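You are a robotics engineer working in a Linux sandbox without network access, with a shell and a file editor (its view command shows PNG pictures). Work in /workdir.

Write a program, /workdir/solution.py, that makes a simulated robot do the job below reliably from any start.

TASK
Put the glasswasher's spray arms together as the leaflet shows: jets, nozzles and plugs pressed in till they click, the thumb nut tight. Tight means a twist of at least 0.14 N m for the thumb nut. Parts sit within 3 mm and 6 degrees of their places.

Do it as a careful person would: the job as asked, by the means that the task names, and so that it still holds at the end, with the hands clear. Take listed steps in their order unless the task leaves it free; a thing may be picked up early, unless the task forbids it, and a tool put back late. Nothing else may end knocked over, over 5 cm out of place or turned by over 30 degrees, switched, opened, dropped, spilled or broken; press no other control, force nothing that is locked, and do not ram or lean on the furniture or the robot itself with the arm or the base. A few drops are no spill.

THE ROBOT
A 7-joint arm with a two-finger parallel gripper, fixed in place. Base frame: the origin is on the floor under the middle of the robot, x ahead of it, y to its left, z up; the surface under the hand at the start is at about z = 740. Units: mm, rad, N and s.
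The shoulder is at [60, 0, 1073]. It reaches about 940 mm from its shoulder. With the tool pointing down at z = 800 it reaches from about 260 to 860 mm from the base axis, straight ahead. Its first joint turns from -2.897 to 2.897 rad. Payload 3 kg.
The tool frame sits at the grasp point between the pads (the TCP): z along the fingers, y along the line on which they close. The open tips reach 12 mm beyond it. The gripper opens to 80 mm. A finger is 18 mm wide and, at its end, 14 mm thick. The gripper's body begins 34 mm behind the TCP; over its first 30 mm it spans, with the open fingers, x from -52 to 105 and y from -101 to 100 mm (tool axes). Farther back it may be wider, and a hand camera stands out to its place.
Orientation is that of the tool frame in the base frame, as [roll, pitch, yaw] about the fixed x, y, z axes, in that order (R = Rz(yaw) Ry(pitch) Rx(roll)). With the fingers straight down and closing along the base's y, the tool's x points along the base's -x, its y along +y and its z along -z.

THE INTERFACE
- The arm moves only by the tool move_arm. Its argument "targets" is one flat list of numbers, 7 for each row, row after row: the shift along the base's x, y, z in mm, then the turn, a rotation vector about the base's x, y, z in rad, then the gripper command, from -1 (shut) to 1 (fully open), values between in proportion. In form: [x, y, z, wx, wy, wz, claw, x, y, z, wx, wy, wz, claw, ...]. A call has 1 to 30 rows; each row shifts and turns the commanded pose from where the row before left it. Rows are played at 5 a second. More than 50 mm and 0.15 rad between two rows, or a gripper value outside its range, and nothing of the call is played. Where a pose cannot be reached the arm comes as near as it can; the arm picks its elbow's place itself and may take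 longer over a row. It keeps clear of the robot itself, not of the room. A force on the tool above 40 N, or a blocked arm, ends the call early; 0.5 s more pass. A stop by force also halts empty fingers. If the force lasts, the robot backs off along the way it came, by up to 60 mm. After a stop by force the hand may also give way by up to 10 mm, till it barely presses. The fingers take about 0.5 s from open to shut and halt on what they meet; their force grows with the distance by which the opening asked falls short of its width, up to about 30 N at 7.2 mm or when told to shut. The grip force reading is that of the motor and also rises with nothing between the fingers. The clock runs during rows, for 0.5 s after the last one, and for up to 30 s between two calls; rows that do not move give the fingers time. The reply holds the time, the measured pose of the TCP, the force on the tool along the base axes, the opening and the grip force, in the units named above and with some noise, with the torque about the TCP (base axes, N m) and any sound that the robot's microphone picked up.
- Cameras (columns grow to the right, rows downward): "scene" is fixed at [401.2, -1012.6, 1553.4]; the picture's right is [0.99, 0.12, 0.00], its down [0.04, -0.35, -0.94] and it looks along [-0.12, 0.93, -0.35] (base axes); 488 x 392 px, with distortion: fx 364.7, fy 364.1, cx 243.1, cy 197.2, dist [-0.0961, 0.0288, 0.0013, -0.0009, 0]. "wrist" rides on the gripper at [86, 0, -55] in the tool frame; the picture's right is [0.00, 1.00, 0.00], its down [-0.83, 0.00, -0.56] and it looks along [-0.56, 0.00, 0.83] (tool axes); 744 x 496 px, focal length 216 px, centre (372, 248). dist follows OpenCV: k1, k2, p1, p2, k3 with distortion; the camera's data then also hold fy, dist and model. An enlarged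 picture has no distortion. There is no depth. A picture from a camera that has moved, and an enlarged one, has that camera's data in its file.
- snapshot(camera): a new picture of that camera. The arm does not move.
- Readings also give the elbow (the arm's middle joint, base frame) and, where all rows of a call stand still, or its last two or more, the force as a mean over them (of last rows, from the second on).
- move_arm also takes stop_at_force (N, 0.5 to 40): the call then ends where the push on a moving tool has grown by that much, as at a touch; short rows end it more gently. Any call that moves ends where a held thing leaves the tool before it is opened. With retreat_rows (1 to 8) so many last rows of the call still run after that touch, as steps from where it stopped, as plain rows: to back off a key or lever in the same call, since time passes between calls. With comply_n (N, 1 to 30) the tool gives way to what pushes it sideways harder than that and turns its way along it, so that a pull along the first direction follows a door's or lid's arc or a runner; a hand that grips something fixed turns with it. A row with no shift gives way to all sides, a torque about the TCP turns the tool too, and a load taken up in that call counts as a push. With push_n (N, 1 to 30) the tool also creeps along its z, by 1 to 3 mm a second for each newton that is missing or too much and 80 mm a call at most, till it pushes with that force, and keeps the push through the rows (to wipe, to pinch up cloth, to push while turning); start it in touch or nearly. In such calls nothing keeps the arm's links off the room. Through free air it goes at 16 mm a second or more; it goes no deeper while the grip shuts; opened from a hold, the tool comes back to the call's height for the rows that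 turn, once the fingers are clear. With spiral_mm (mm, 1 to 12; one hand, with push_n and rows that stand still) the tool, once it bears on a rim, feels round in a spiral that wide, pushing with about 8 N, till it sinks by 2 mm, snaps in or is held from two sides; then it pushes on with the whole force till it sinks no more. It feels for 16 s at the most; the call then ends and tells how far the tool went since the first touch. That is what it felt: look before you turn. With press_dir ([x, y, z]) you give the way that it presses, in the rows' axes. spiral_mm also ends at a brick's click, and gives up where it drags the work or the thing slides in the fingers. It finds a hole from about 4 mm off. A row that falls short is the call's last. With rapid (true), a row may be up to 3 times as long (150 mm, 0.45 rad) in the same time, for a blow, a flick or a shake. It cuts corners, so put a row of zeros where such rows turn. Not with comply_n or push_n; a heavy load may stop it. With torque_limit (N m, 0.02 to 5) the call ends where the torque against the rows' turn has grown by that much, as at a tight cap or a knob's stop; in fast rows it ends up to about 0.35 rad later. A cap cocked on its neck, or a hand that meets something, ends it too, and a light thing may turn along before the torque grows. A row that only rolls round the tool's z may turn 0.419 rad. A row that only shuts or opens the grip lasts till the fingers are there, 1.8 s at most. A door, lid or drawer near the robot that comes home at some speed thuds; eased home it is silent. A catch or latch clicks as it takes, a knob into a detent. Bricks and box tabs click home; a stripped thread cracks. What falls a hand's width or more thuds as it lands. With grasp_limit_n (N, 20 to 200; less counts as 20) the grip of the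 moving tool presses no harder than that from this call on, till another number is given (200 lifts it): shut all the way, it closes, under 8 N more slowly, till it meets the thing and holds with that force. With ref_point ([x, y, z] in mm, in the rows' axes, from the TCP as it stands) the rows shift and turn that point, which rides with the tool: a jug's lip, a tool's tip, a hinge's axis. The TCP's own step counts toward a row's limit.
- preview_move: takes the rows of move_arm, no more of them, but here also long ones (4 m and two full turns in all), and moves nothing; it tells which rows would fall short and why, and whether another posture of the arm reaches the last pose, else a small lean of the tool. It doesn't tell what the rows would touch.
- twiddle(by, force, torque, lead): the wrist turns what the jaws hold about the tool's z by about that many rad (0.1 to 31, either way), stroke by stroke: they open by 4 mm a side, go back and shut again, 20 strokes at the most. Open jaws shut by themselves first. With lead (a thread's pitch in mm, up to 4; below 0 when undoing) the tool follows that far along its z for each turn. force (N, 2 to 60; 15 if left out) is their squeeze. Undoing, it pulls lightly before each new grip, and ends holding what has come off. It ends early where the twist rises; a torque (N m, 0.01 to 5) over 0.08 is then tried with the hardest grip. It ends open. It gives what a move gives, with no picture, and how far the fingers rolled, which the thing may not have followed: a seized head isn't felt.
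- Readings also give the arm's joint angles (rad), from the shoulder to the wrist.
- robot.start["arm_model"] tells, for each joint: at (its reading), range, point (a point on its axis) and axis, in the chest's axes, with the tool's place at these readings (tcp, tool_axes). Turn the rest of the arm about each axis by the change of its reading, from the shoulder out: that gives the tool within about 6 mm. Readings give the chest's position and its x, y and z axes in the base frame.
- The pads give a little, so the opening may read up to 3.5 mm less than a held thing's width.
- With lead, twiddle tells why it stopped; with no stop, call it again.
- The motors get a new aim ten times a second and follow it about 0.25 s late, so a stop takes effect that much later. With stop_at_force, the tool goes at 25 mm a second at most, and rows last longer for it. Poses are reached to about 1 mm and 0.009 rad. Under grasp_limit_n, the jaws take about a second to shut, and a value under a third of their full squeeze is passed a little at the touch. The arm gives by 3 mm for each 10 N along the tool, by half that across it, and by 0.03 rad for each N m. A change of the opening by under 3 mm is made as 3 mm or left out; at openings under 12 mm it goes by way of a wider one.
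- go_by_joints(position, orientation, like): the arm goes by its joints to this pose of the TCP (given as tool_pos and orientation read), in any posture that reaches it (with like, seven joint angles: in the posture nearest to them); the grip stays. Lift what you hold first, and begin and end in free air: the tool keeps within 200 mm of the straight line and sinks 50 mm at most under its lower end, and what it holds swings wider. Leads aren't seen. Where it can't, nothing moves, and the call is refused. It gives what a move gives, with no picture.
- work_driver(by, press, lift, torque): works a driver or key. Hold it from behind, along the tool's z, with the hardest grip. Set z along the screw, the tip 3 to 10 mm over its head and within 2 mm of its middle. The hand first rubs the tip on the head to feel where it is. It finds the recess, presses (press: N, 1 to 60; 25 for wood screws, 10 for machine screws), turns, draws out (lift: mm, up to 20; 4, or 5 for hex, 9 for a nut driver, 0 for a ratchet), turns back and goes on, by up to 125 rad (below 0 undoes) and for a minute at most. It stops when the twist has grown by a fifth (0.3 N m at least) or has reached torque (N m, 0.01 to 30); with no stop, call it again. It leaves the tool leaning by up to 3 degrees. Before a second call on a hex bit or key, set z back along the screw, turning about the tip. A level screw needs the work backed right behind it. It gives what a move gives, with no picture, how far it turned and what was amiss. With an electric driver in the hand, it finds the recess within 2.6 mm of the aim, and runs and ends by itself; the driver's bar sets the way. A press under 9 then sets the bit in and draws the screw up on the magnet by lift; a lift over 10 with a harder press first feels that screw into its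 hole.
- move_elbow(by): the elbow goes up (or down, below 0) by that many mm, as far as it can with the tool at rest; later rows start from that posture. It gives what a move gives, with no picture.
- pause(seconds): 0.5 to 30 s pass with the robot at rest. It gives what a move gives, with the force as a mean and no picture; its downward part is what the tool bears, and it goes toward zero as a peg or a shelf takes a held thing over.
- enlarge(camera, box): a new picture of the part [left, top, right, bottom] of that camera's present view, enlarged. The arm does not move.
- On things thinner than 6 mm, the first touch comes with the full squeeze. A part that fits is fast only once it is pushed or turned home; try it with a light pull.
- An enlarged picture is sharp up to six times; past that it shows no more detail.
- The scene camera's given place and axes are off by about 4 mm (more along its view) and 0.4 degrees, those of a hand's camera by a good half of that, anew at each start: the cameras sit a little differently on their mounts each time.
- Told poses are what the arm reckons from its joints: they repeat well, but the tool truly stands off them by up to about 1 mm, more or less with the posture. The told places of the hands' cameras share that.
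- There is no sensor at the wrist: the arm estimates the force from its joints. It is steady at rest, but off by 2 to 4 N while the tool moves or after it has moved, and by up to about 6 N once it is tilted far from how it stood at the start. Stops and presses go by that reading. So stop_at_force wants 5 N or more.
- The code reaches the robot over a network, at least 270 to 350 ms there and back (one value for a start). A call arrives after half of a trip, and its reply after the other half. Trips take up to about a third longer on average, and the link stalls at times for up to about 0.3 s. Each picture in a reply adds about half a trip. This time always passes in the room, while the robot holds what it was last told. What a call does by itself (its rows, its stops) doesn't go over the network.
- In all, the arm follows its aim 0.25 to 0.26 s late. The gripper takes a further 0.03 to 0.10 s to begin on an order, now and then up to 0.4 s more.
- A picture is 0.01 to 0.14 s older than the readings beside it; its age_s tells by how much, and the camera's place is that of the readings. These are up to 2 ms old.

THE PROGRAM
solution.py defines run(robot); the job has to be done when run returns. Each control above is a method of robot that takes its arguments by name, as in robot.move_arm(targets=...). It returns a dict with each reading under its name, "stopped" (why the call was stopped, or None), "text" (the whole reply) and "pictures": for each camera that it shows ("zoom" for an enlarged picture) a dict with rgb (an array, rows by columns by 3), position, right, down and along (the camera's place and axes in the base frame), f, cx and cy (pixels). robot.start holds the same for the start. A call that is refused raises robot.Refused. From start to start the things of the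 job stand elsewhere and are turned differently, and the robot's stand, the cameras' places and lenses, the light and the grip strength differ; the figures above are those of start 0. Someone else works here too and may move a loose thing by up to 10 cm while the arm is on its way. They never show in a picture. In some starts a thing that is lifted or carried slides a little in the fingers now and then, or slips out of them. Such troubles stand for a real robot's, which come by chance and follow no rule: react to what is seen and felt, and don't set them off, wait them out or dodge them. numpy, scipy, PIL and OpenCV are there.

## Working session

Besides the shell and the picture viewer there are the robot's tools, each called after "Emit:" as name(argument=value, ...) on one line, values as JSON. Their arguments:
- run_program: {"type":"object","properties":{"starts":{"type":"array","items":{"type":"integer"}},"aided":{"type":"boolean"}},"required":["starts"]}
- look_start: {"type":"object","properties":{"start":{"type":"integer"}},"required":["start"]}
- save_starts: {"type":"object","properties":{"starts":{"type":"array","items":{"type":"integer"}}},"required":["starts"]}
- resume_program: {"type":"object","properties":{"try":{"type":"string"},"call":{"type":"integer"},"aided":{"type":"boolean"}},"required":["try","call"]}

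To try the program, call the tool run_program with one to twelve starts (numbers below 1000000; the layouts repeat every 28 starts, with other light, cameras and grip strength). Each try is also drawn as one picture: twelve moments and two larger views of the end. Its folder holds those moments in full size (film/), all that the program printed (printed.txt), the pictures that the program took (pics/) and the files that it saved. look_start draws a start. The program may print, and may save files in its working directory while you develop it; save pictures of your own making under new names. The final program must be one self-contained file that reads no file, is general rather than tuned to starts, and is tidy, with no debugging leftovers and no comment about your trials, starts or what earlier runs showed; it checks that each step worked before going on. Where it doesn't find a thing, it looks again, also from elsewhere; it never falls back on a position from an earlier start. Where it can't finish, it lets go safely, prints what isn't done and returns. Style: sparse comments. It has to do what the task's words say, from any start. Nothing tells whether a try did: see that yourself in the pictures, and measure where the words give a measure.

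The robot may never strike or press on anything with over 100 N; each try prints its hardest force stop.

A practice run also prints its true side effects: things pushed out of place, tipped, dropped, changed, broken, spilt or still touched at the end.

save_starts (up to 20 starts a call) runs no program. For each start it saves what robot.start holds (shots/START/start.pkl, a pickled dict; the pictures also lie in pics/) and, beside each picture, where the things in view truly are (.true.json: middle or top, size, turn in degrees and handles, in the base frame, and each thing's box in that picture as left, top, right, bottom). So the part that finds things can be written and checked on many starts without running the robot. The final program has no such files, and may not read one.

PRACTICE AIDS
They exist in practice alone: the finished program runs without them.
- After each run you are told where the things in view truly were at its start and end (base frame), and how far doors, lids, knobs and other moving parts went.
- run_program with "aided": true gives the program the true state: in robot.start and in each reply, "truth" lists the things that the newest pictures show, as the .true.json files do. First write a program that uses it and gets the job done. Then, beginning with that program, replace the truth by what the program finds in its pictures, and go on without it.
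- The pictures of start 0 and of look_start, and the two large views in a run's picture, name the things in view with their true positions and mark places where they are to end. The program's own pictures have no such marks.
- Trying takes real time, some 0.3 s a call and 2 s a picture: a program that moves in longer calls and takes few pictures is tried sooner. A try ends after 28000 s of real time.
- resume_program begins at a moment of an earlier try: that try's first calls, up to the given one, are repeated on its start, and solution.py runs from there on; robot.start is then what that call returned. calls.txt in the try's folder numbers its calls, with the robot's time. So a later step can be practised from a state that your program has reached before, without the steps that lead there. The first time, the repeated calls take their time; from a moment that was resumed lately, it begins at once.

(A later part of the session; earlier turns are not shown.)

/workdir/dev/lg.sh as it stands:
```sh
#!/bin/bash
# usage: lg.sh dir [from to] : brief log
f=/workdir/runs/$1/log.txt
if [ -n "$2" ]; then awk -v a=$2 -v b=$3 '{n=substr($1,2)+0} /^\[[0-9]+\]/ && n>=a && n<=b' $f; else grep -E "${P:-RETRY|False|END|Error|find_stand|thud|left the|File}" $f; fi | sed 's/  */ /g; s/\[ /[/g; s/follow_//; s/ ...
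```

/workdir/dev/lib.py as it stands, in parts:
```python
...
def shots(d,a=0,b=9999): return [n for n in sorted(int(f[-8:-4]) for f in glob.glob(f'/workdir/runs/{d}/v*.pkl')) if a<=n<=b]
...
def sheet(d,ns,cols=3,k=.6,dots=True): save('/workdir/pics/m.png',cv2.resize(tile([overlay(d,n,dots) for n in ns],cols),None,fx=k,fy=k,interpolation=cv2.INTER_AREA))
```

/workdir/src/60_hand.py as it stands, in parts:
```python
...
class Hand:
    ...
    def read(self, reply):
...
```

```bash
cd /workdir; W=200 dev/lg.sh 034_start104 399 440; awk '{n=substr($1,2)+0} n>=405 && n<=416' runs/034_start104/full.txt | sed 's/  */ /g; s/\[ /[/g; s/M\[.*\]//' | cut -c1-130; echo; W=200 dev/lg.sh 034_start109 644 790;  awk '{n=substr($1,2)+0} n>=650 && n<=657' runs/034_start109/full.txt | sed 's/  */ /g; s/\[ /[/g; s/M\[.*\]//' | cut -c1-130; python3 - <<'E'
exec(open('/workdir/dev/lib.py').read())
d='034_start109'; ns=shots(d,655,700); print(ns); sheet(d,ns[:9],3,.62,False)
E
```

```text
[399] scan: [311.65 432.43 759.11] 130 new: [nozzle [358.6 428.7 752.8] t90 s0.94, nozzle [363.6 508.2 757.4] t0 s0.94, nozzle [413.5 462.5 757.4] t0 s0.94, nozzle [304.7 435.2 753.3] t88 s0.94] gone:
[399] RETRY in take: the part is not where it was | [364.9 548.2 909. ] w22.6 None
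[399] next_plan: clock 724.3 nozzle [358.6 428.7 752.8] t90 s0.94 cost 1.60 w28 tilts 17/17 held [-4. 5. 10.] lift 0.8 seat None at [113. 450. 748.] (12s)
[402] loose: True d[0.35 -0.54 -0.02] a0.5 s0.96 
[404] loose: True d[-0.15 -0.01 -0.11] a0.5 s0.95 
[408] take: w26.2 
[412] read: [114.5 446. 804.3] F[1.1 1.4 -0.2] w0.0 stopped in row 5: the held thing left the tool; the commanded pose is 
[413] read: [114.9 446.1 780.9] F[0.6 0.7 0.4] w0.0 [heard: thud] 
[413] RETRY in set_down: the part slipped out | [114.9 446.1 780.9] w0.0 None
[423] scan: [114.5 446. 804.3] 170 new: [] gone: [] 
[437] scan: [28.51 663.84 739.6 ] 95 new: [] gone: [] 
[405] 751.9 [364.5 427.4 763.6] F[-0.2 1.2 0. ]  w34.6 
[406] 753.1 [364.2 427.3 763.5] F[0. 1. -0.4]  w26.2 
[407] 754.9 [364.4 427.4 777.7] F[0.3 0.9 -0.6]  w26.2 
[408] 756.3 [364.6 427.4 829.1] F[0.4 0.9 0. ]  w26.2 
[409] 757.3 [364.4 427.2 843.8] F[0.9 0. -1.2]  w26.2 
[410] 759.6 [114.4 445.6 843.8] F[0.5 1.4 -0.8]  w26.2 
[411] 761.5 [115.5 445.7 824. ] F[1.2 2.1 0.7]  w26.2 
[412] 763.0 [114.5 446. 804.3] F[1.1 1.4 -0.2]  w0.0 stopped in row 5: the held thing left th
[413] 765.0 [114.9 446.1 780.9] F[0.6 0.7 0.4]  w0.0 
[414] 766.5 [115. 445.7 800.8] F[1.5 0.6 -0.9]  w0.0 
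[415] 767.9 [115. 445.5 846. ] F[1. 0.9 -1.2]  w0.0 
[416] 770.0 [106.1 377.8 949.7] F[0.7 1. -0.4]  w0.0 

[644] press_home: True nozzle [0. 125.] 
[644] next_plan: clock 1257.7 nozzle [296.6 521.9 757.3] t0 s0.96 cost 0.05 w17 tilts 0/0 held [0. 0. 16.] lift 1.0 seat [-0. -125.] at [85. 755. 844.] 
[647] loose: True d[-0.13 -0.01 -0.03] a0.0 s0.94 
[649] loose: True d[-0.08 0.09 -0.05] a0.0 s0.91 
[653] take: w16.0 
[654] read: [240.9 625.6 858.2] F[-6.8 2.6 -0.1] w0.0 the held thing left the tool; the commanded pose is now the measured o 
[654] RETRY in bring: stopped on the way | [240.9 625.6 858.2] w0.0 the held thing left the tool; the commanded pose is now the measured one
[664] scan: [240.9 625.6 858.2] 170 new: [] gone: [] 
[676] scan: [16.66 650.33 739.73] 95 new: [] gone: [] 
[685] scan: [271.67 512.01 739.4 ] 200 new: [] gone: [] 
[693] scan: [270.53 692. 739.4 ] 200 new: [] gone: [] 
[701] scan: [16.66 650.33 739.73] 230 new: [] gone: [] 
[709] scan: [-322.13 498.31 739.3 ] 200 new: [] gone: [] 
[717] scan: [-346.5 676.65 739.3 ] 200 new: [] gone: [] 
[725] scan: [510.9 625.6 858.2] 190 new: [] gone: [] 
[733] scan: [375.9 859.43 858.2 ] 190 new: [] gone: [] (7s)
[741] scan: [105.9 859.43 858.2 ] 190 new: [] gone: [] (3s)
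[749] scan: [-29.1 625.6 858.2] 190 new: [] gone: [] (5s)
[757] scan: [105.9 391.77 858.2 ] 190 new: [] gone: [] (3s)
[765] scan: [375.9 391.77 858.2 ] 190 new: [] gone: [] 
[773] scan: [240.9 625.6 858.2] 170 new: [] gone: [] 
[785] scan: [16.66 650.33 739.73] 95 new: [] gone: [] 
[650] 1269.5 [296.6 521.8 771.5] F[0.2 -0.8 0.6]  w23.0 
[651] 1270.8 [296.7 521.9 771.8] F[0.2 -0.6 0.5]  w16.0 
[652] 1272.5 [296.5 521.7 786.2] F[0.2 0.1 0.9]  w16.0 
[653] 1273.9 [296.6 521.9 837.4] F[-0.7 0. 0.7]  w16.0 
[654] 1275.8 [240.9 625.6 858.2] F[-6.8 2.6 -0.1]  w0.0 the held thing left the tool; the comman
[655] 1277.3 [246. 622.3 879.1] F[0.2 0.1 0.5]  w0.0 
[656] 1278.8 [246.6 621.6 924. ] F[-0.4 0.6 0.6]  w0.0 
[657] 1280.8 [215. 537.8 980.7] F[0.9 0.8 0.3]  w0.0 
[658, 660, 662, 664, 666, 670, 674, 676, 679, 681, 683, 685, 687, 689, 691, 693, 695, 697, 699]
```

View /workdir/pics/m.png

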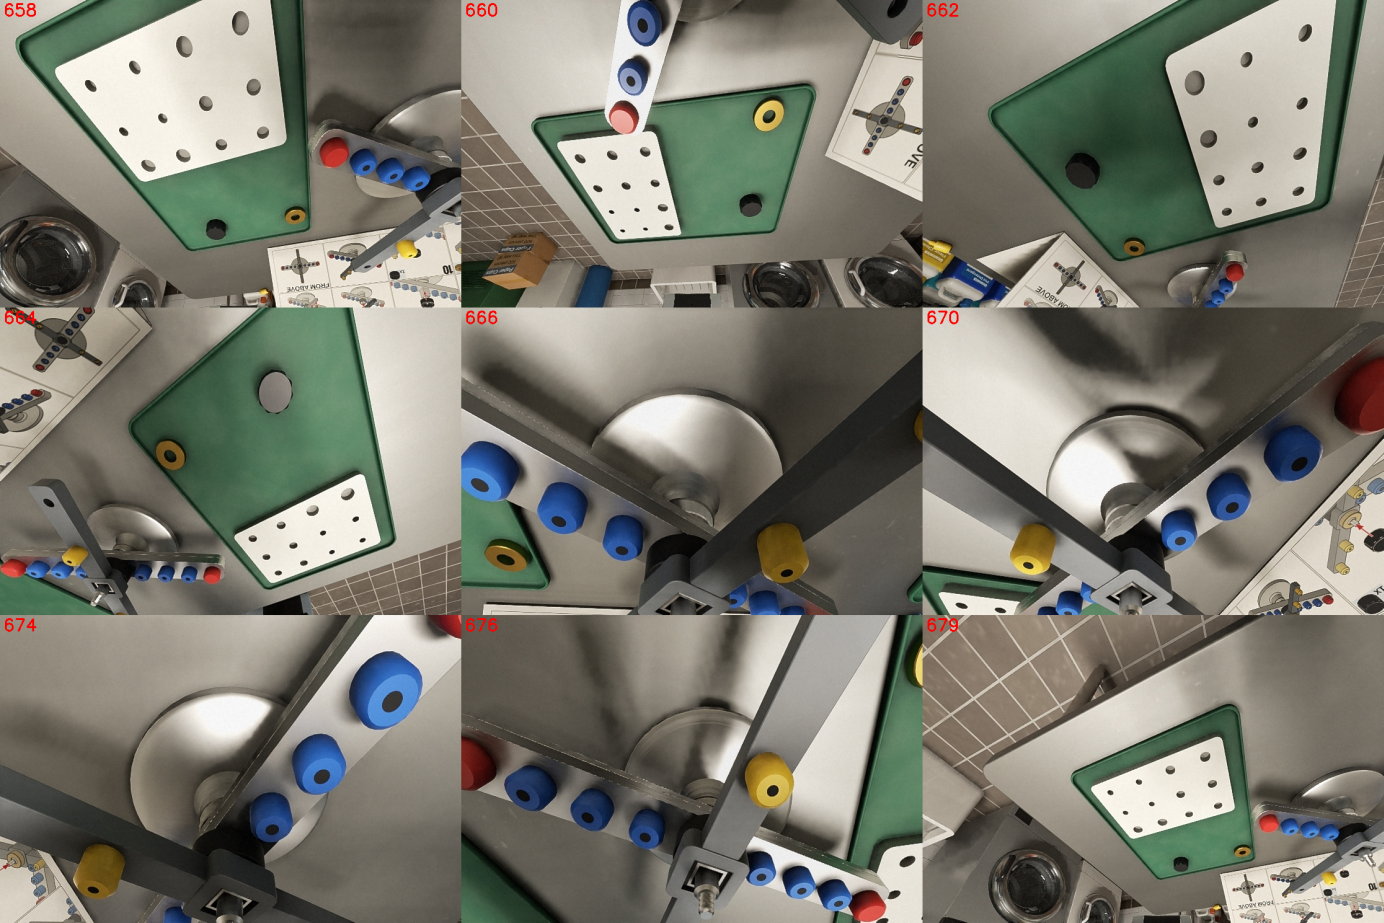

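```bash
cd /workdir; ls; ls runs | tail -30; wc -l src/*.py; cat dev/lib.py
```

```text
dev
g.py
mont.py
pics
runs
shots
solution.py
src
st.py
start0
tl.py
031_start83
031_start87
032_start26
032_start58
032_start77
032_start81
033_start105
033_start88
033_start89
033_start90
033_start92
033_start93
033_start94
033_start95
033_start96
033_start97
033_start98
033_start99
034_start100
034_start101
034_start102
034_start103
034_start104
034_start106
034_start107
034_start108
034_start109
034_start110
034_start111
034_start116
    74 src/10_head.py
    79 src/20_kin.py
   115 src/30_view.py
   151 src/40_shape.py
    96 src/45_parts.py
    97 src/50_fit.py
   108 src/55_shade.py
   177 src/60_hand.py
   311 src/70_find.py
   188 src/75_plan.py
   242 src/80_bench.py
   195 src/85_choose.py
   436 src/90_job.py
  2269 total
import glob,json,pickle,time,os,sys
exec(''.join(open(f).read() for f in sorted(glob.glob('/workdir/src/*.py'))))
np.set_printoptions(precision=2,suppress=True,linewidth=200)
def load(f):
    c=json.load(open(f[:-4]+'.json')); c['rgb']=cv2.imread(f)[...,::-1].copy(); return c
def save(f,im):
    im=np.asarray(im)
    if im.dtype!=np.uint8: im=np.clip(im*140,0,255).astype(np.uint8)
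    cv2.imwrite(f,im[...,::-1] if im.ndim==3 else im)
def truth(s):
    seen={}
    for c in('scene','wrist'):
        for t in json.load(open(f'/workdir/shots/{s%28}/pics/000_{c}.true.json'))['things']: seen[(t['name'],tuple(t['centre']))]=t
    return list(seen.values())
def tile(ims,cols):
    h=max(i.shape[0] for i in ims); w=max(i.shape[1] for i in ims); out=np.zeros((h*-(-len(ims)//cols),w*cols,3),ims[0].dtype)
    for k,i in enumerate(ims): out[k//cols*h:k//cols*h+i.shape[0],k%cols*w:k%cols*w+i.shape[1]]=i if i.ndim==3 else i[...,None]
    return out
def draw(v,things,others=(),im=None,col=(255,0,255)):
    im=v.raw.copy() if im is None else im
    for t in things:
        for u in v.project(visible_edges(t,v,others)[0]): cv2.circle(im,tuple(np.round(u*8).astype(int)),6,col,-1,cv2.LINE_AA,3)
    return im
def dims(make,x,sets,reaches=(3,2,1.5,1,1,.7,.7,.5),lens=None,slack=level(20,1,.1,.003)):
    """sets: list of (thing, views)"""
    from scipy.spatial import cKDTree
    x=np.array(x,float); x0=x.copy(); n=len(x); z0=[t.pos.copy() for t,_ in sets]
    for reach in reaches:
        S=make(*x); P=[make(*(x+.004*np.eye(n)[i])) for i in range(n)]; T=cKDTree(S.edges[:,0]); J=[];O=[];W=[]
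        N=n+6*len(sets)+6
        for k,(t,vs) in enumerate(sets):
            t.shape=S
            for v in vs:
                p,m,o,w,px=match_edges(t,v,reach)
                if not len(p): continue
                i=T.query(t.local(p))[1]; j=np.zeros((len(p),N))
                for c,q in enumerate(P):
                    if len(q.edges)==len(S.edges): j[:,c]=(((q.edges[i,0]-S.edges[i,0])@t.R.T)*m).sum(1)/.004
                j[:,n+6*k:n+6*k+6]=np.c_[m,np.cross(p-t.pos,m)]
                if lens: j[:,-6:]=-np.c_[np.cross(p-v.eye,m)@v.axes/200,m@v.axes]
                J.append(j);O.append(o);W.append(w/np.hypot(.1,.3*px)**2/9)
        J,O,W=map(np.concatenate,(J,O,W)); s=np.zeros(N); pr=np.diag(1/np.r_[np.ones(n)*2,np.tile(slack,len(sets)),np.ones(6)]**2)
        d=np.r_[x-x0,np.concatenate([np.r_[t.pos-z,rotvec(t.R@rot_z(t.yaw).T)] for (t,_),z in zip(sets,z0)]),np.zeros(6)]
        for wd in(2,3,4):
            w=W/(1+((O-J@s)/(reach/wd))**2)**2; H=J.T*w@J+pr; s=np.linalg.solve(H,J.T@(w*O)-pr@d)
        x+=s[:n]
        for k,(t,vs) in enumerate(sets):
            t.pos=t.pos+s[n+6*k:n+6*k+3]; t.R=rot(s[n+6*k+3:n+6*k+6])@t.R
        if lens:
            lens.error=lens.error+s[-6:]
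            for t,vs in sets:
                for v in vs: v.mount(lens.error)
    print(make.__name__,dict(zip(make.__code__.co_varnames,np.round(x,2).tolist())),'sd',np.sqrt(np.diag(np.linalg.inv(H)))[:n],'med',np.median(abs(O)).round(3),[t.pos for t,_ in sets][:3],lens.error if lens else '')
    return x
def views(d,lens=None):
    L=lens or Lens(); out=[]
    for tag,pos,R,w,told,f,c,png in pickle.load(open(d+'/views.pkl','rb')):
        v=View(dict(rgb=cv2.imdecode(png,1),position=told[0],right=told[1][:,0],down=told[1][:,1],along=told[1][:,2],f=f,cx=c[0]+.5,cy=c[1]+.5),L)
        v.hide([Thing(fingers(w),pos,R),Thing(HAND_FRONT,pos,R)],2.5); v.tag=tag; v.hand=(pos,R,w); out.append(v)
    if lens is None: balance(out[0],out[0].raw[465:])
    return out
SH={s.name:s for s in(JET,PLUG,NOZZLE,BUSH,SPACER,WASHER,NUT,HUB,WASH_ARM,RINSE_ARM)}; SH.update(tray=TRAY,rack=RACK,leaflet=LEAFLET)
def crop(v,t,size=110,half=22,name=None,others=(),dots=True):
    c=head_middle(t) if hasattr(t.shape,'band') else t.pos; u=v.project(c); k=size/2/(half*v.f/max(v.depth(c),1))
    im=np.clip(v.raw*v.lens.gain*150,0,255).astype(np.uint8) if name is None else np.repeat(np.clip(v.map(name)*170,0,255).astype(np.uint8)[...,None],3,2)
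    M=np.array([[k,0,size/2-k*u[0]],[0,k,size/2-k*u[1]]]); im=cv2.warpAffine(im,M,(size,size),flags=cv2.INTER_CUBIC)
    if dots:
      for p in v.project(visible_edges(t,v,others)[0]):
        p=np.round(M@np.r_[p,1]).astype(int)
        if 0<=p.min() and p.max()<size: im[p[1],p[0]]=(255,0,255) if t.shape.colour!='red' else (0,255,0)
    return im
SH.update(table=TABLE.shape)
def unpk(t):
    if t is None: return None
    if isinstance(t[0],str): return TABLE if t[0]=='table' else Thing(SH[t[0]],t[1],t[2])
    s=Shape(); s.blocks=t[0]; return Thing(s,t[1],t[2])
class Fake:
    class Refused(Exception): pass
    def __init__(s,n): s.start=pickle.load(open(f'/workdir/shots/{n%28}/start.pkl','rb'))
def job_from(W,n=0):
    J=Job(Fake(n)); B=J.bench; B.fixtures=[unpk(t) for t in W['fixtures']]; B.loose=[unpk(t) for t in W['loose']]
    B.trays=[t for t in B.fixtures if t.shape is TRAY]; B.rack=([t for t in B.fixtures if t.shape is RACK]+[None])[0]; B.stand=unpk(W['stand'])
    for t in W['mounted']: B.add_mounted(unpk(t))
    B.wanted={SH[k]:v for k,v in W['wanted'].items()}; J.hand.q=W['q']; J.hand.load=unpk(W['load']); J.hand.lens.error=W['err']; J.hand.lens.gain=W['gain']
    return J
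def moment(d,n):
    pos,R,w,told,f,c,err,gain,jpg,W=pickle.load(open(f'/workdir/runs/{d}/v{n:04d}.pkl','rb'))
    J=job_from(W,int(d.split('start')[1].split('_')[0])); H=J.hand; H.pos,H.R,H.width=pos,R,w
    v=View(dict(rgb=cv2.imdecode(jpg,1)[...,::-1].copy(),position=told[0],right=told[1][:,0],down=told[1][:,1],along=told[1][:,2],f=f,cx=c[0]+.5,cy=c[1]+.5),H.lens)
    v.hide([H.body(),Thing(HAND_FRONT,pos,R)],1.2); return J,v
def shots(d,a=0,b=9999): return [n for n in sorted(int(f[-8:-4]) for f in glob.glob(f'/workdir/runs/{d}/v*.pkl')) if a<=n<=b]
def overlay(d,n,dots=True):
    J,v=moment(d,n); B=J.bench; im=v.raw.copy()
    if dots:
        ld=[J.hand.carried()] if J.hand.load else []
        im=draw(v,[B.stand,*[t for t in B.loose+B.fixtures if len(t.shape.edges)]],ld,im); im=draw(v,ld,(),im,(0,255,255))
    cv2.putText(im,str(n),(5,25),0,.9,(255,0,0),2); return im
def sheet(d,ns,cols=3,k=.6,dots=True): save('/workdir/pics/m.png',cv2.resize(tile([overlay(d,n,dots) for n in ns],cols),None,fx=k,fy=k,interpolation=cv2.INTER_AREA))
```

```bash
cd /workdir; ls runs/034_start109 | head -30; ls runs/034_start109/film; tail -60 runs/034_start109/printed.txt
```

```text
calls.txt
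film
film.png
full.txt
log.txt
pics
printed.txt
solution.py
v0002.pkl
v0004.pkl
v0005.pkl
v0006.pkl
v0008.pkl
v0010.pkl
v0012.pkl
v0016.pkl
v0018.pkl
v0020.pkl
v0023.pkl
v0025.pkl
v0034.pkl
v0037.pkl
v0045.pkl
v0051.pkl
v0053.pkl
v0061.pkl
v0063.pkl
v0065.pkl
v0067.pkl
v0070.pkl
00_0s.png
01_77s.png
02_135s.png
03_254s.png
04_400s.png
05_614s.png
06_939s.png
07_1163s.png
08_1438s.png
09_1790s.png
10_2203s.png
11_2707s.png
Not done: no rinse nozzle was found; not fitted: 1 x thrust washer, 1 x thumb nut, 1 x rinse nozzle
```

```bash
cd /workdir; cat src/80_bench.py src/85_choose.py
```

```text
TOUR = ((0.0, 0.5, 430), (-1.4, 0.5, 420), (-1.4, -0.4, 200), (1.6, -0.4, 200), (1.6, 0.5, 420), (3.0, 0.3, 430))
SCAN = ((0.0, 0.65), (-1.4, 0.6), (1.5, 0.6), (0.1, -0.35), (2.9, 0.45), (-0.7, 0.75), (0.7, 0.75), (0.0, 0.95))


def box(middle, half, yaw=0.0, height=40.0):
    return Thing(Shape().block(half, 0, 0, height), at_height(middle, TABLE_Z), rot_z(yaw))


def rests_level(thing):
    return thing.axis[2] > 0.95 and TABLE_Z - 3 < thing.pos[2] < RACK_Z + 3


class Bench:
    """What is known about the things on the table, and the looking that keeps it up to date."""

    def __init__(self, hand):
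        self.hand, self.foot = hand, at_height(hand.arm.shoulder, 0)
        self.fixtures, self.trays, self.rack = [TABLE], [], None
        self.loose, self.wanted, self.missed_at, self.hints = [], dict(KIT), None, []
        self.stand, self.mounted = None, []

    def placed(self, part):
        return part.moved(self.stand.pos, self.stand.R)

    def things(self, *but):
        every = self.fixtures + self.loose + [self.placed(part) for part in self.mounted]
        return [thing for thing in every if thing not in but]

    def carries(self, shape):
        return [part for part in self.mounted if part.shape is shape]

    def add_mounted(self, *parts):
        self.mounted += parts
        # The two arms have play between them, so only the upper one is followed.
        below = (WASH_ARM, JET, PLUG) if self.carries(RINSE_ARM) else ()
        self.stand.shape = merged([part for part in self.mounted if part.shape not in below])

    def turn_mounted(self, parts, by):
        self.mounted = [part for part in self.mounted if part not in parts]
        self.add_mounted(*(part.moved(np.zeros(3), rot_z(by)) for part in parts))

    def free_to_turn(self, parts, by):
        corners = np.vstack([part.corners() for part in parts if part.shape in ARMS])
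        swept = self.stand.world(corners @ rot_z(-np.linspace(0, by, 16)))
        return distance_to(self.fixtures + self.loose, swept, 10.0).min() > 3

    def covered(self, shape, reach):
        """The small loose parts of a shape that lie below the mounted arms, within reach of the spindle."""
        return [part for part in self.all_of(shape) if shape not in ARMS and self.carries(WASH_ARM)
                and part.pos[2] < TABLE_Z + 45 and norm((part.pos - self.stand.pos)[:2]) < reach]

    def all_of(self, shape):
        return [thing for thing in self.loose if thing.shape is shape]

    def missing(self, shape):
        return self.wanted[shape] - len(self.all_of(shape))

    def go_to_any(self, poses, obstacles=()):
        for pose in poses:
            try:
                self.hand.travel([*self.things(), *obstacles], *pose)
                return True
            except Retry:
                continue
        return False

    def go_to_see(self, middle, yaw, slant, distance, obstacles=()):
        """Takes the camera to about that viewpoint, or to one near it that the arm can reach."""
        return self.go_to_any([sight_pose(middle, bearing(middle - self.foot) + yaw, slant + lean, distance * scale)
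                               for lean, scale in ((0, 1), (0, 0.88), (-0.15, 1), (-0.15, 0.8), (0.15, 0.85))], obstacles)

    def find_both_trays(self):
        """Wide pictures from high up till two trays are seen side by side."""
        hand, trays, views = self.hand, [], []
        first = bearing(hand.pos - self.foot)
        ways = [way for way in first + 0.55 * np.arange(-6, 7) if abs(way) < 2.8]
        while ways:
            lead = bearing(trays[0].pos - self.foot) if trays else first
            way = ways.pop(int(np.argmin(np.abs(np.array(ways) - lead - 0.1))))
            if not self.go_to_any([(self.foot + radius * heading(way - lag) + height * UP, tool_frame(way, 0.05))
                                   for radius, height, lag in ((420, 1240, 0), (480, 1210, 0.15), (500, 1200, 0.45))]):
                continue
            views.append(hand.look())
            balance(views[-1], views[-1].raw[465:])
            trays = sorted(trays + find_trays(views[-1], self.foot), key=lambda tray: -tray.support)
            for one, other in itertools.combinations(trays, 2):
                if 300 < norm(one.pos - other.pos) < 800 and abs(wrap(one.yaw - other.yaw)) < 0.5:
                    return views[-1], sorted([one, other], key=lambda tray: wrap(bearing(tray.pos - self.foot) - way))
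        raise GiveUp("the two trays were not found")

    def survey(self):
        hand = self.hand
        wide, (parts_tray, arms_tray) = self.find_both_trays()
        between, yaw, back = (parts_tray.pos + arms_tray.pos) / 2, parts_tray.yaw, parts_tray.R[:, 1]
        wides, centres, hub, leaflet = [wide], [], None, None
        for middle, turn in (((between + arms_tray.pos) / 2, 0.0), (between, -0.7), (between, 0.7)):
            if not (hub and leaflet) and self.go_to_see(middle, turn, 0.3, 540):
                wides.append(hand.look())
                centres.append(hand.look(box(between + 110 * back, 260, yaw).corners()))
                hub = find_level(HUB, centres + wides, Grid(between, 300, 2.5, yaw), [TABLE_Z])
                leaflet = find_leaflet(centres + wides, between + 220 * back + 100 * parts_tray.R[:, 0], yaw)
        if not hub:
            raise GiveUp("the hub was not found")
        arm_views = [hand.look(box(arms_tray.pos, (150, 190), arms_tray.yaw).corners()), *wides]
        self.stand = hub
        self.add_mounted(Thing(HUB, np.zeros(3)))
        self.fixtures += [leaflet] * bool(leaflet) + find_heaps(wides, Grid(between + 200 * back, (700, 450), 6, yaw))
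        rack = find_level(RACK, wides, Grid(parts_tray.pos, (170, 220), 3, yaw), [RACK_Z], yaw + np.radians(range(-10, 11, 2)))
        far, near, holes = [], [], rack.pos if rack else parts_tray.world(RACK_IN_TRAY)
        for turn, slant, distance in TOUR:
            if distance > 300 and self.go_to_see(parts_tray.pos, turn, slant, distance):
                far.append(hand.look(box(parts_tray.pos, (205, 250), yaw).corners()))
            elif distance < 300 and self.go_to_see(holes, turn, slant, distance):
                near.append(hand.look(box(holes, (130, 100), yaw).corners()))
        yaws = yaw + np.radians(np.r_[-10:11:2, 170:191:2])
        racks = (find_level(RACK, [view], Grid(parts_tray.pos, (170, 220), 2, yaw), [RACK_Z], yaws) for view in far)
        self.rack = next(filter(None, racks), None)
        if not self.rack:
            raise GiveUp("the rack was not found")
        calibrate(hand.lens, far + near, self.rack)
        for view in centres + arm_views:
            view.mount(hand.lens.error)
        square = rot_z(yaw + wrap(self.rack.yaw - yaw, np.pi))
        self.trays = [fit(Thing(TRAY, self.rack.pos - square @ RACK_IN_TRAY, square), far + near, (3, 2, 1), level(1, spin=0.01)),
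                      fit(arms_tray, arm_views, (12, 8, 5, 3, 2), level(15, spin=0.1))]
        self.fixtures += [self.rack, *self.trays]
        self.stand = find_level(self.stand.shape, centres, Grid(hub.pos, 110, 2), [TABLE_Z]) or hub
        self.gather(arm_views, box(arms_tray.pos, (200, 240), arms_tray.yaw), ARMS)
        self.gather(far + near, box(parts_tray.pos, (290, 320), yaw), [shape for shape in KIT if shape not in ARMS])
        for shape in KIT:
            self.search(shape)

    def gather(self, views, area, shapes, top=44.0):
        """Finds afresh the loose things of these shapes in an area."""
        half = area.shape.blocks[0, 3:5]
        self.loose = [thing for thing in self.loose
                      if thing.shape not in shapes or (np.abs(area.local(thing.pos)[:2]) > half - 15).any()]
        for shape in shapes:
            if self.missing(shape) <= 0 or not views:
                continue
            others = self.things()
            if shape.profile:
                found = find_push_fits(shape, views, Grid(area.pos, half, 2, area.yaw), others, self.missing(shape), top)
            elif shape in ARMS:
                found = [find_level(shape, views, Grid(area.pos, half + 120, 2.5, area.yaw), [TRAY_Z - 2],
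                                    np.radians(np.arange(0, 180, 1.5)), others)]
            else:
                shown = [view.without([thing for thing in others if (thing.shape, shape) == (NOZZLE, WASHER)]) for view in views]
                found = [find_level(shape, shown, Grid(area.pos, half + 25, 1.5, area.yaw), [TABLE_Z, TRAY_Z, RACK_Z],
                                    others=others, count=5)]
            for thing in filter(None, found):
                least = (0.5 if shape in ARMS else 0.55) if rests_level(thing) else 0.62 if half.max() < 100 else 0.69
                (self.loose if thing.support > least else self.hints).append(thing)

    def scan(self, middle, half, shapes=None):
        """Looks at an area from several sides and finds afresh what lies in it."""
        area, views = box(middle, half), []
        for turn, slant in SCAN:
            if len(views) < 4 and self.go_to_see(area.pos + 12 * UP, turn, slant, 120 + 1.15 * half):
                views.append(self.hand.look(area.corners()))
        if len(views) > 1:
            self.follow_rack(views, area.pos, half + 30)
            top = 125.0 if shapes or middle[2] > RACK_Z + 25 else 44.0
            self.gather(views, area, shapes or [shape for shape in KIT if shape not in ARMS], top)

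    def rescan(self, thing, half):
        self.scan(thing.pos, *((180, [thing.shape]) if thing.shape in ARMS else (half,)))

    def search(self, shape):
        """Looks over the table till no thing of this shape is missing."""
        places = [(self.missed_at, 170)] * (self.missed_at is not None)
        places += [(tray.pos + along * tray.R[:, 1], 200) for tray in self.trays[::-1 if shape in ARMS else 1] for along in (-90, 90)]
        places.insert(-2, (self.stand.pos, 230))
        if norm((places[0][0] - self.stand.pos)[:2]) < 260:
            places.insert(1, (self.stand.pos, 95))
        around = places[0][0] + 270 * heading(np.arange(6) * np.pi / 3)
        places += [(middle, 190) for middle in around if 300 < norm((middle - self.foot)[:2]) < 950]
        for middle, half in places:
            for hint in [hint for hint in self.hints if hint.shape is shape][-1:]:
                self.scan_for(shape, hint.pos, 180 if shape in ARMS else 80)
            self.hints = [hint for hint in self.hints if hint.shape is not shape]
            self.scan_for(shape, middle, half)

    def scan_for(self, shape, middle, half):
        """Scans for a missing thing without forgetting those of its kind that are known."""
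        if self.missing(shape) > 0:
            known, self.loose = self.loose, self.loose[:]
            self.scan(middle, half, [shape])
            self.loose += [thing for thing in known if thing not in self.loose and self.missing(shape) > 0
                           and all(norm(thing.pos - other.pos) > 15 for other in self.loose)]

    def follow_rack(self, views, point, reach):
        if self.rack.distance(point) < reach:
            others = [thing for thing in self.loose if self.rack.distance(thing.pos) < 60]
            trial = fit(self.rack.copy(), views, (4, 2.5, 1.5, 1), level(3, spin=0.02), others)
            if trial.support > 0.55:
                tray = self.trays[0]
                tray.pos, tray.R = trial.world(self.rack.local(tray.pos)), trial.R @ self.rack.R.T @ tray.R
                self.rack.pos, self.rack.R = trial.pos, trial.R

    def follow_loose(self, part, views):
        """Brings a loose thing's pose up to date from close pictures; False where it isn't as believed."""
        shape, others = part.shape, nearby(self.things(part), part.pos, 170 if part.shape in ARMS else 60)
        lean = 1e-5 if abs(part.axis[2]) > 0.99999 else 0.06
        if shape.profile:
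            trial = Window(shape, head_middle(part), views, others, 0.7).fit(part.copy(), 6, level(2, 0.4, lean, lean))
            good = trial.support > 0.75
        else:
            trial = fit(part.copy(), views, (5, 3, 2, 1.5, 1, 1), level(5, 0.7, 0.04 if shape in ARMS else lean, lean), others)
            good = trial.support > 0.5
        if good:
            part.pos, part.R, part.support = trial.pos, trial.R, trial.support
        return good

    def follow_stand(self, views, others=()):
        """Brings the pose of the hub, and of what is on it, up to date from close pictures."""
        stand, turning, best = self.stand, self.carries(WASH_ARM), None
        for turn in (0, 0.07, -0.07, 0.15, -0.15) if turning else (0,):
            trial = Thing(stand.shape, stand.pos, rot_z(stand.yaw + turn))
            fit(trial, views, (5, 3, 2, 1.5, 1, 0.8), level(4, 1.0, 0.1 if turning else 1e-5, 0.003), others)
            best = trial if best is None or trial.support > best.support else best
            if best.support > 0.6:
                break
        if best.support > 0.42:
            self.stand = best
        return best.support > 0.42

    def find_stand(self):
        """Finds the hub afresh after it has been moved or turned."""
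        yaws = self.stand.yaw + (np.radians(np.arange(-90, 90, 2)) if self.carries(WASH_ARM) else np.zeros(1))
        views, area = [], box(self.stand.pos, 210, height=130)
        for turn in (0.0, -1.3, 1.3):
            aside = 140 * heading(bearing(area.pos - self.foot) + turn + np.pi / 2) * bool(self.hand.load)
            if self.go_to_see(area.pos + aside + 70 * UP, turn, 0.4, 380):
                views.append(self.hand.look(area.corners()))
                found = find_level(self.stand.shape, views, Grid(area.pos, 290, 2.5), [TABLE_Z], yaws, count=5)
                if found and found.support > 0.45:
                    self.stand = found
                    return
        raise Retry("the hub was not found")


PUSH_FIT_LIFTS = ((1.0, 0.0), (3.0, 0.15), (4.5, 0.45))
RING_LIFTS = ((0.7, 0.0), (5.0, 0.15), (11.0, 0.35), (22.0, 0.9), (35.0, 1.6), (52.0, 2.4))
GROUND_LIFTS = ((0.8, 0.0), (3.0, 0.4))


def seats(shape):
    """The places of a kind of part, in the frame of the hub with the wash arm along x."""
    if shape in STACK:
        return [Thing(shape, STACK[shape] * UP, rot_z(np.pi / 2 * (shape is RINSE_ARM)))]
    bar = seats(RINSE_ARM if shape is NOZZLE else WASH_ARM)[0]
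    return [Thing(shape, bar.world([along, 0, bar.shape.deck])) for along, size in bar.shape.holes.items()
            if 0 < size - shape.stem < 1]


def has_fallen(part):
    return part.axis[2] < 0.9 or part.pos[2] > RACK_Z + 25


class Chooser:
    """Decides which part goes where next."""

    def __init__(self, bench):
        self.bench, self.planner, self.laid_at = bench, Planner(bench.hand.arm), []

    def wash_arm_turns(self):
        """Ways to lay the wash arm, dearer where holes would be hard to reach or loose parts covered."""
        bench, yaws = self.bench, np.radians(np.arange(0, 360, 10))
        spots = bench.stand.pos + np.stack([heading(yaws + k * np.pi / 2) * (125 if k % 2 else 139) for k in range(4)], 1)
        radius = norm((spots - bench.foot)[..., :2])
        costs = (2 * ramp(radius, 700, 820) ** 2 + ramp(radius, 430, 330) ** 2).sum(1)
        costs += (ramp(norm(spots[..., :2] - MAST), 340, 250) ** 2).sum(1)
        costs += ramp(distance_to(bench.fixtures, spots + 90 * UP, 130), 85, 30).sum(1)
        for thing in (thing for thing in bench.loose if thing.shape not in ARMS):
            along, across = np.abs(np.einsum("kij,i->jk", rot_z(yaws), thing.pos - bench.stand.pos)[:2])
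            costs += 2 * ramp(np.hypot(np.maximum(along - 156, 0), across), 110, 35) ** 2
            if thing.shape in (NOZZLE, WASHER, NUT):
                costs += ramp(np.hypot(np.maximum(across - 142, 0), along), 110, 35) ** 2
        return rot_z(yaws), costs - costs.min()

    def seat_goals(self, shape, free):
        stand = self.bench.stand
        if shape is WASH_ARM:
            frames, costs = self.wash_arm_turns()
            return goal_set(stand.world(free[0].pos), frames, costs, ((1.0, 0.0), (3.5, 0.2)), free * len(frames))
        spins = HALF_TURNS if shape is RINSE_ARM else SPINS
        origins = np.repeat([stand.world(seat.pos) for seat in free], len(spins), 0)
        frames = np.concatenate([rot_z(stand.yaw + seat.yaw) @ spins for seat in free])
        lifts = PUSH_FIT_LIFTS if shape.profile else RING_LIFTS[:1 if shape is NUT else 3 if shape in ARMS else None]
        costs = 0.005 * norm((origins - stand.pos)[:, :2])
        return goal_set(origins, frames, costs - costs.min(), lifts, [seat for seat in free for _ in spins])

    def rack_goals(self, shape):
        """The empty holes of the rack in which a part of this shape can be stood up."""
        holes = self.bench.rack.world(RACK.holes[(RACK.bores > shape.stem) & (RACK.bores < shape.radius - 1.5)])
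        holes = holes[distance_to(self.bench.loose, holes + 5 * UP, 30.0) > shape.radius + 3]
        if len(holes):
            return goal_set(np.repeat(holes, len(SPINS), 0), np.tile(SPINS, (len(holes), 1, 1)), 0.0, PUSH_FIT_LIFTS)
        return None

    def free_spots(self, part):
        """The roomiest places on the trays and between them, as points on the ground."""
        bench = self.bench
        corners = np.vstack([tray.world([[x, y, 0] for x in (-95, 95) for y in (-140, 140)]) for tray in bench.trays])
        outline = cv2.convexHull(corners[:, :2].astype(np.float32))
        grid = Grid(corners.mean(0), 520, 20.0)
        points = grid.world(np.argwhere(np.ones(grid.shape)), TABLE_Z)
        points = points[[cv2.pointPolygonTest(outline, tuple(point[:2]), False) > 0 for point in points]]
        points[distance_to(bench.trays, points + 2 * UP, 1.0) < 0, 2] = TRAY_Z
        rims = np.min([np.abs((np.abs(tray.local(points)[:, :2]) - [125, 170]).max(1)) for tray in bench.trays], 0)
        others = [thing for thing in bench.things(part, TABLE) if thing.shape is not TRAY]
        room = np.min([distance_to(others, points + rise * UP, 150.0) for rise in (8, 55, 95)], 0)
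        scores = np.minimum(np.minimum(room, 45 + rims), 110) - 0.15 * np.abs(norm((points - bench.foot)[:, :2]) - 560)
        scores -= 0.1 * norm(points - part.pos) + 0.5 * np.maximum(210 - norm(points - bench.stand.pos), 0)
        scores -= 0.4 * np.maximum(330 - norm(points[:, :2] - MAST), 0)
        scores[(rims < 35) | (room < 35)] = -np.inf
        spots = []
        while len(spots) < 3 and np.isfinite(scores.max()):
            spots.append(points[scores.argmax()])
            scores[norm(points - spots[-1]) < 90] = -np.inf
        return spots

    def straight(self, part, goals):
        return self.planner.move(self.bench.things(part), part, fitting_grips(part.shape), goals)

    def lay_arm(self, part, rolls):
        """A plan to lay a spray arm in the open, upright or on a side; its top should then face the robot."""
        bench, shape, things, tray = self.bench, part.shape, self.bench.things(part), self.bench.trays[1]
        frames = [rot_z(tray.yaw + k * np.pi / 6) @ rot([roll, 0, 0]) for k in range(12) for roll in rolls]
        others, probes = [thing for thing in things if thing.shape not in (TRAY, TABLE.shape)], skin(shape.blocks, 6.0)
        laid = []
        for spot, frame in itertools.product([*tray.world([[-50, 0, 0], [50, 0, 0]]), *self.free_spots(part)], frames):
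            for floor in (TABLE_Z, TRAY_Z, TRAY_Z + 7):
                target = Thing(shape, resting(shape, at_height(spot, floor), [frame])[0], frame)
                room = distance_to(others, target.world(probes) + 10 * UP, 60.0).min()
                if room > 10 and distance_to(bench.trays, target.world(probes) + 2 * UP, 3.0).min() > 1.5:
                    averted = 1 + target.axis @ unit(at_height(spot - bench.foot, 0))
                    laid.append((target.pos, frame, 1.5 * (floor > TRAY_Z) + ramp(room, 60, 10) + averted))
                    break
        goals = laid and goal_set(*map(np.array, zip(*laid)), (*GROUND_LIFTS, (8.0, 0.8)))
        return goals and self.planner.move(things, part, rolling_grips(shape) + fitting_grips(shape), goals)

    def aside(self, part, goals=None):
        """A plan to lay a part in a free spot, from where it can go on to the goals."""
        if part.shape in ARMS:
            return self.lay_arm(part, (0,)) or has_fallen(part) and self.lay_arm(part, (np.pi / 2, -np.pi / 2))
        shape, things, move = part.shape, self.bench.things(part), self.planner.move
        on_its_back = shape is NUT and part.axis[2] < -0.5
        leans = np.radians([90, 97, 104, 110, 82] if shape.profile or on_its_back else [0])
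        onward_grips = [side_grip(shape, tilt, tilt_cost(tilt) - 0.9 * bool(shape.profile))
                        for tilt in np.radians([76, 68, -45] if shape.profile else [0, 39])]
        best = None
        for spot in self.free_spots(part):
            yaws, costs = np.radians(np.arange(0, 360, 30)), np.zeros(12)
            if goals and not on_its_back:
                frames = rot_z(yaws if shape.profile else np.zeros(1)) @ rot([0, leans[0], 0])
                onward = [move(things, Thing(shape, origin, frame), onward_grips[:1 if shape is NUT else 3], goals)
                          for origin, frame in zip(resting(shape, spot, frames), frames)]
                costs += [0.5 * plan.cost if plan else np.inf for plan in onward]
            yaws, costs = yaws[np.isfinite(costs)], costs[np.isfinite(costs)]
            if not len(yaws):
                continue
            frames = [rot_z(yaw) @ rot([0, lean, 0]) @ half for yaw in yaws for lean in leans for half in HALF_TURNS]
            laid = goal_set(resting(shape, spot, frames), frames,
                            np.add.outer(costs, 2.5 * np.abs(leans - leans[0])).repeat(2), GROUND_LIFTS)
            turning = [side_grip(shape, tilt, 0.0) for tilt in np.radians(np.arange(-180, 180, 7.5))]
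            best = move(things, part, turning, laid, best.cost if best else np.inf) or best
            if shape.profile and (not goals or abs(part.axis[2]) < 0.7):
                frames = rot_z(yaws - bearing(part.axis)) @ own_frame(part)
                as_it_is = goal_set(resting(shape, spot, frames), frames, costs, GROUND_LIFTS)
                best = move(things, part, grabs(part, self.bench.rack.yaw), as_it_is, best.cost if best else np.inf) or best
            if not shape.profile and not best:
                # The fingertips may brush the tray's rim.
                sunk = [thing.moved(-2.5 * UP, np.eye(3)) if thing.shape is TRAY else thing for thing in things]
                best = move(sunk, part, [top_grip(shape)], laid)
            if best and costs.min() < 1.0:
                break
        return best

    def slide(self, part):
        """For a part that cannot be pinched: its top, a clear level shift toward more room, and a way to touch it."""
        bench, things = self.bench, self.bench.things(part)
        probes = part.world(skin(part.shape.blocks, 3.0))
        top = probes[probes[:, 2] > probes[:, 2].max() - 0.7].mean(0)
        shifts = heading(bench.rack.yaw + np.arange(24) * np.pi / 12)[:, None] * np.arange(0, 46, 5.0)[:, None]
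        gaps = np.minimum.accumulate(distance_to(things, probes + 2.5 * UP + shifts[..., None, :], 3.0).min(-1), 1)
        shifts = shifts[(gaps > min(gaps[0, 0], 0) - 1.0) & (norm(shifts) > 12)]
        others = [thing for thing in things if thing not in (TABLE, bench.rack, *bench.trays)]
        rims = np.min([np.abs((np.abs(tray.local(top + shifts)[:, :2]) - [125, 170])).max(1) for tray in bench.trays], 0)
        scores = sum(distance_to(others, top + shifts + rise * UP, 70.0) for rise in (0, 45)) + np.minimum(rims, 45)
        scores += 0.3 * norm(shifts) - np.maximum(norm((top + shifts - bench.foot)[:, :2]) - 780, 0)
        for shift in shifts[np.argsort(-scores)[:12]]:
            way = self.planner.touch(things, [top, top + shift / 2, top + shift], bench.hand.q)
            if way:
                return top, shift, way
        return None

    def good_moves(self, parts, goals):
        """Plans with the cost up to which each is taken at once; awkward parts go while there is room."""
        fallen = [part for part in parts if has_fallen(part)]
        for part in fallen:
            yield self.straight(part, goals), 3.2 + 3 * any(norm(part.pos - spot) < 30 for spot in self.laid_at)
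        for part in fallen:
            yield self.aside(part, goals), 4.0
        for part in parts[len(fallen):]:
            yield self.straight(part, goals), 3.5

    def last_resorts(self, parts, goals):
        bench, shape = self.bench, parts[0].shape
        for part in (part for part in parts if not has_fallen(part)):
            yield self.aside(part, goals)
        for part in parts:
            if shape.profile and not self.in_the_open(part):
                yield self.aside(part)
        holes = shape.profile and self.rack_goals(shape)
        for part in (part for part in parts if holes and has_fallen(part)):
            yield self.straight(part, holes) or self.aside(part, holes)
        for reach in (35, 70, 120):
            for blocker in nearby([thing for thing in bench.loose if thing.shape not in ARMS], parts[0].pos, reach):
                yield blocker not in parts and self.aside(blocker)

    def in_the_open(self, part):
        return any(norm(spot - part.pos) < 50 for spot in self.free_spots(part))

    def choose(self, shape, free):
        """The best next move toward getting one more part of this shape into a free seat."""
        bench, goals, best = self.bench, self.seat_goals(shape, free), None
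        parts = sorted(bench.all_of(shape),
                       key=lambda part: (part.pos[2] < RACK_Z + 25, not has_fallen(part), -norm(part.pos - bench.foot)))
        for plan, limit in self.good_moves(parts, goals):
            if plan and plan.cost < limit:
                return plan
            best = plan if plan and (not best or plan.cost < best.cost) else best
        return best or next(filter(None, self.last_resorts(parts, goals)), None)
```

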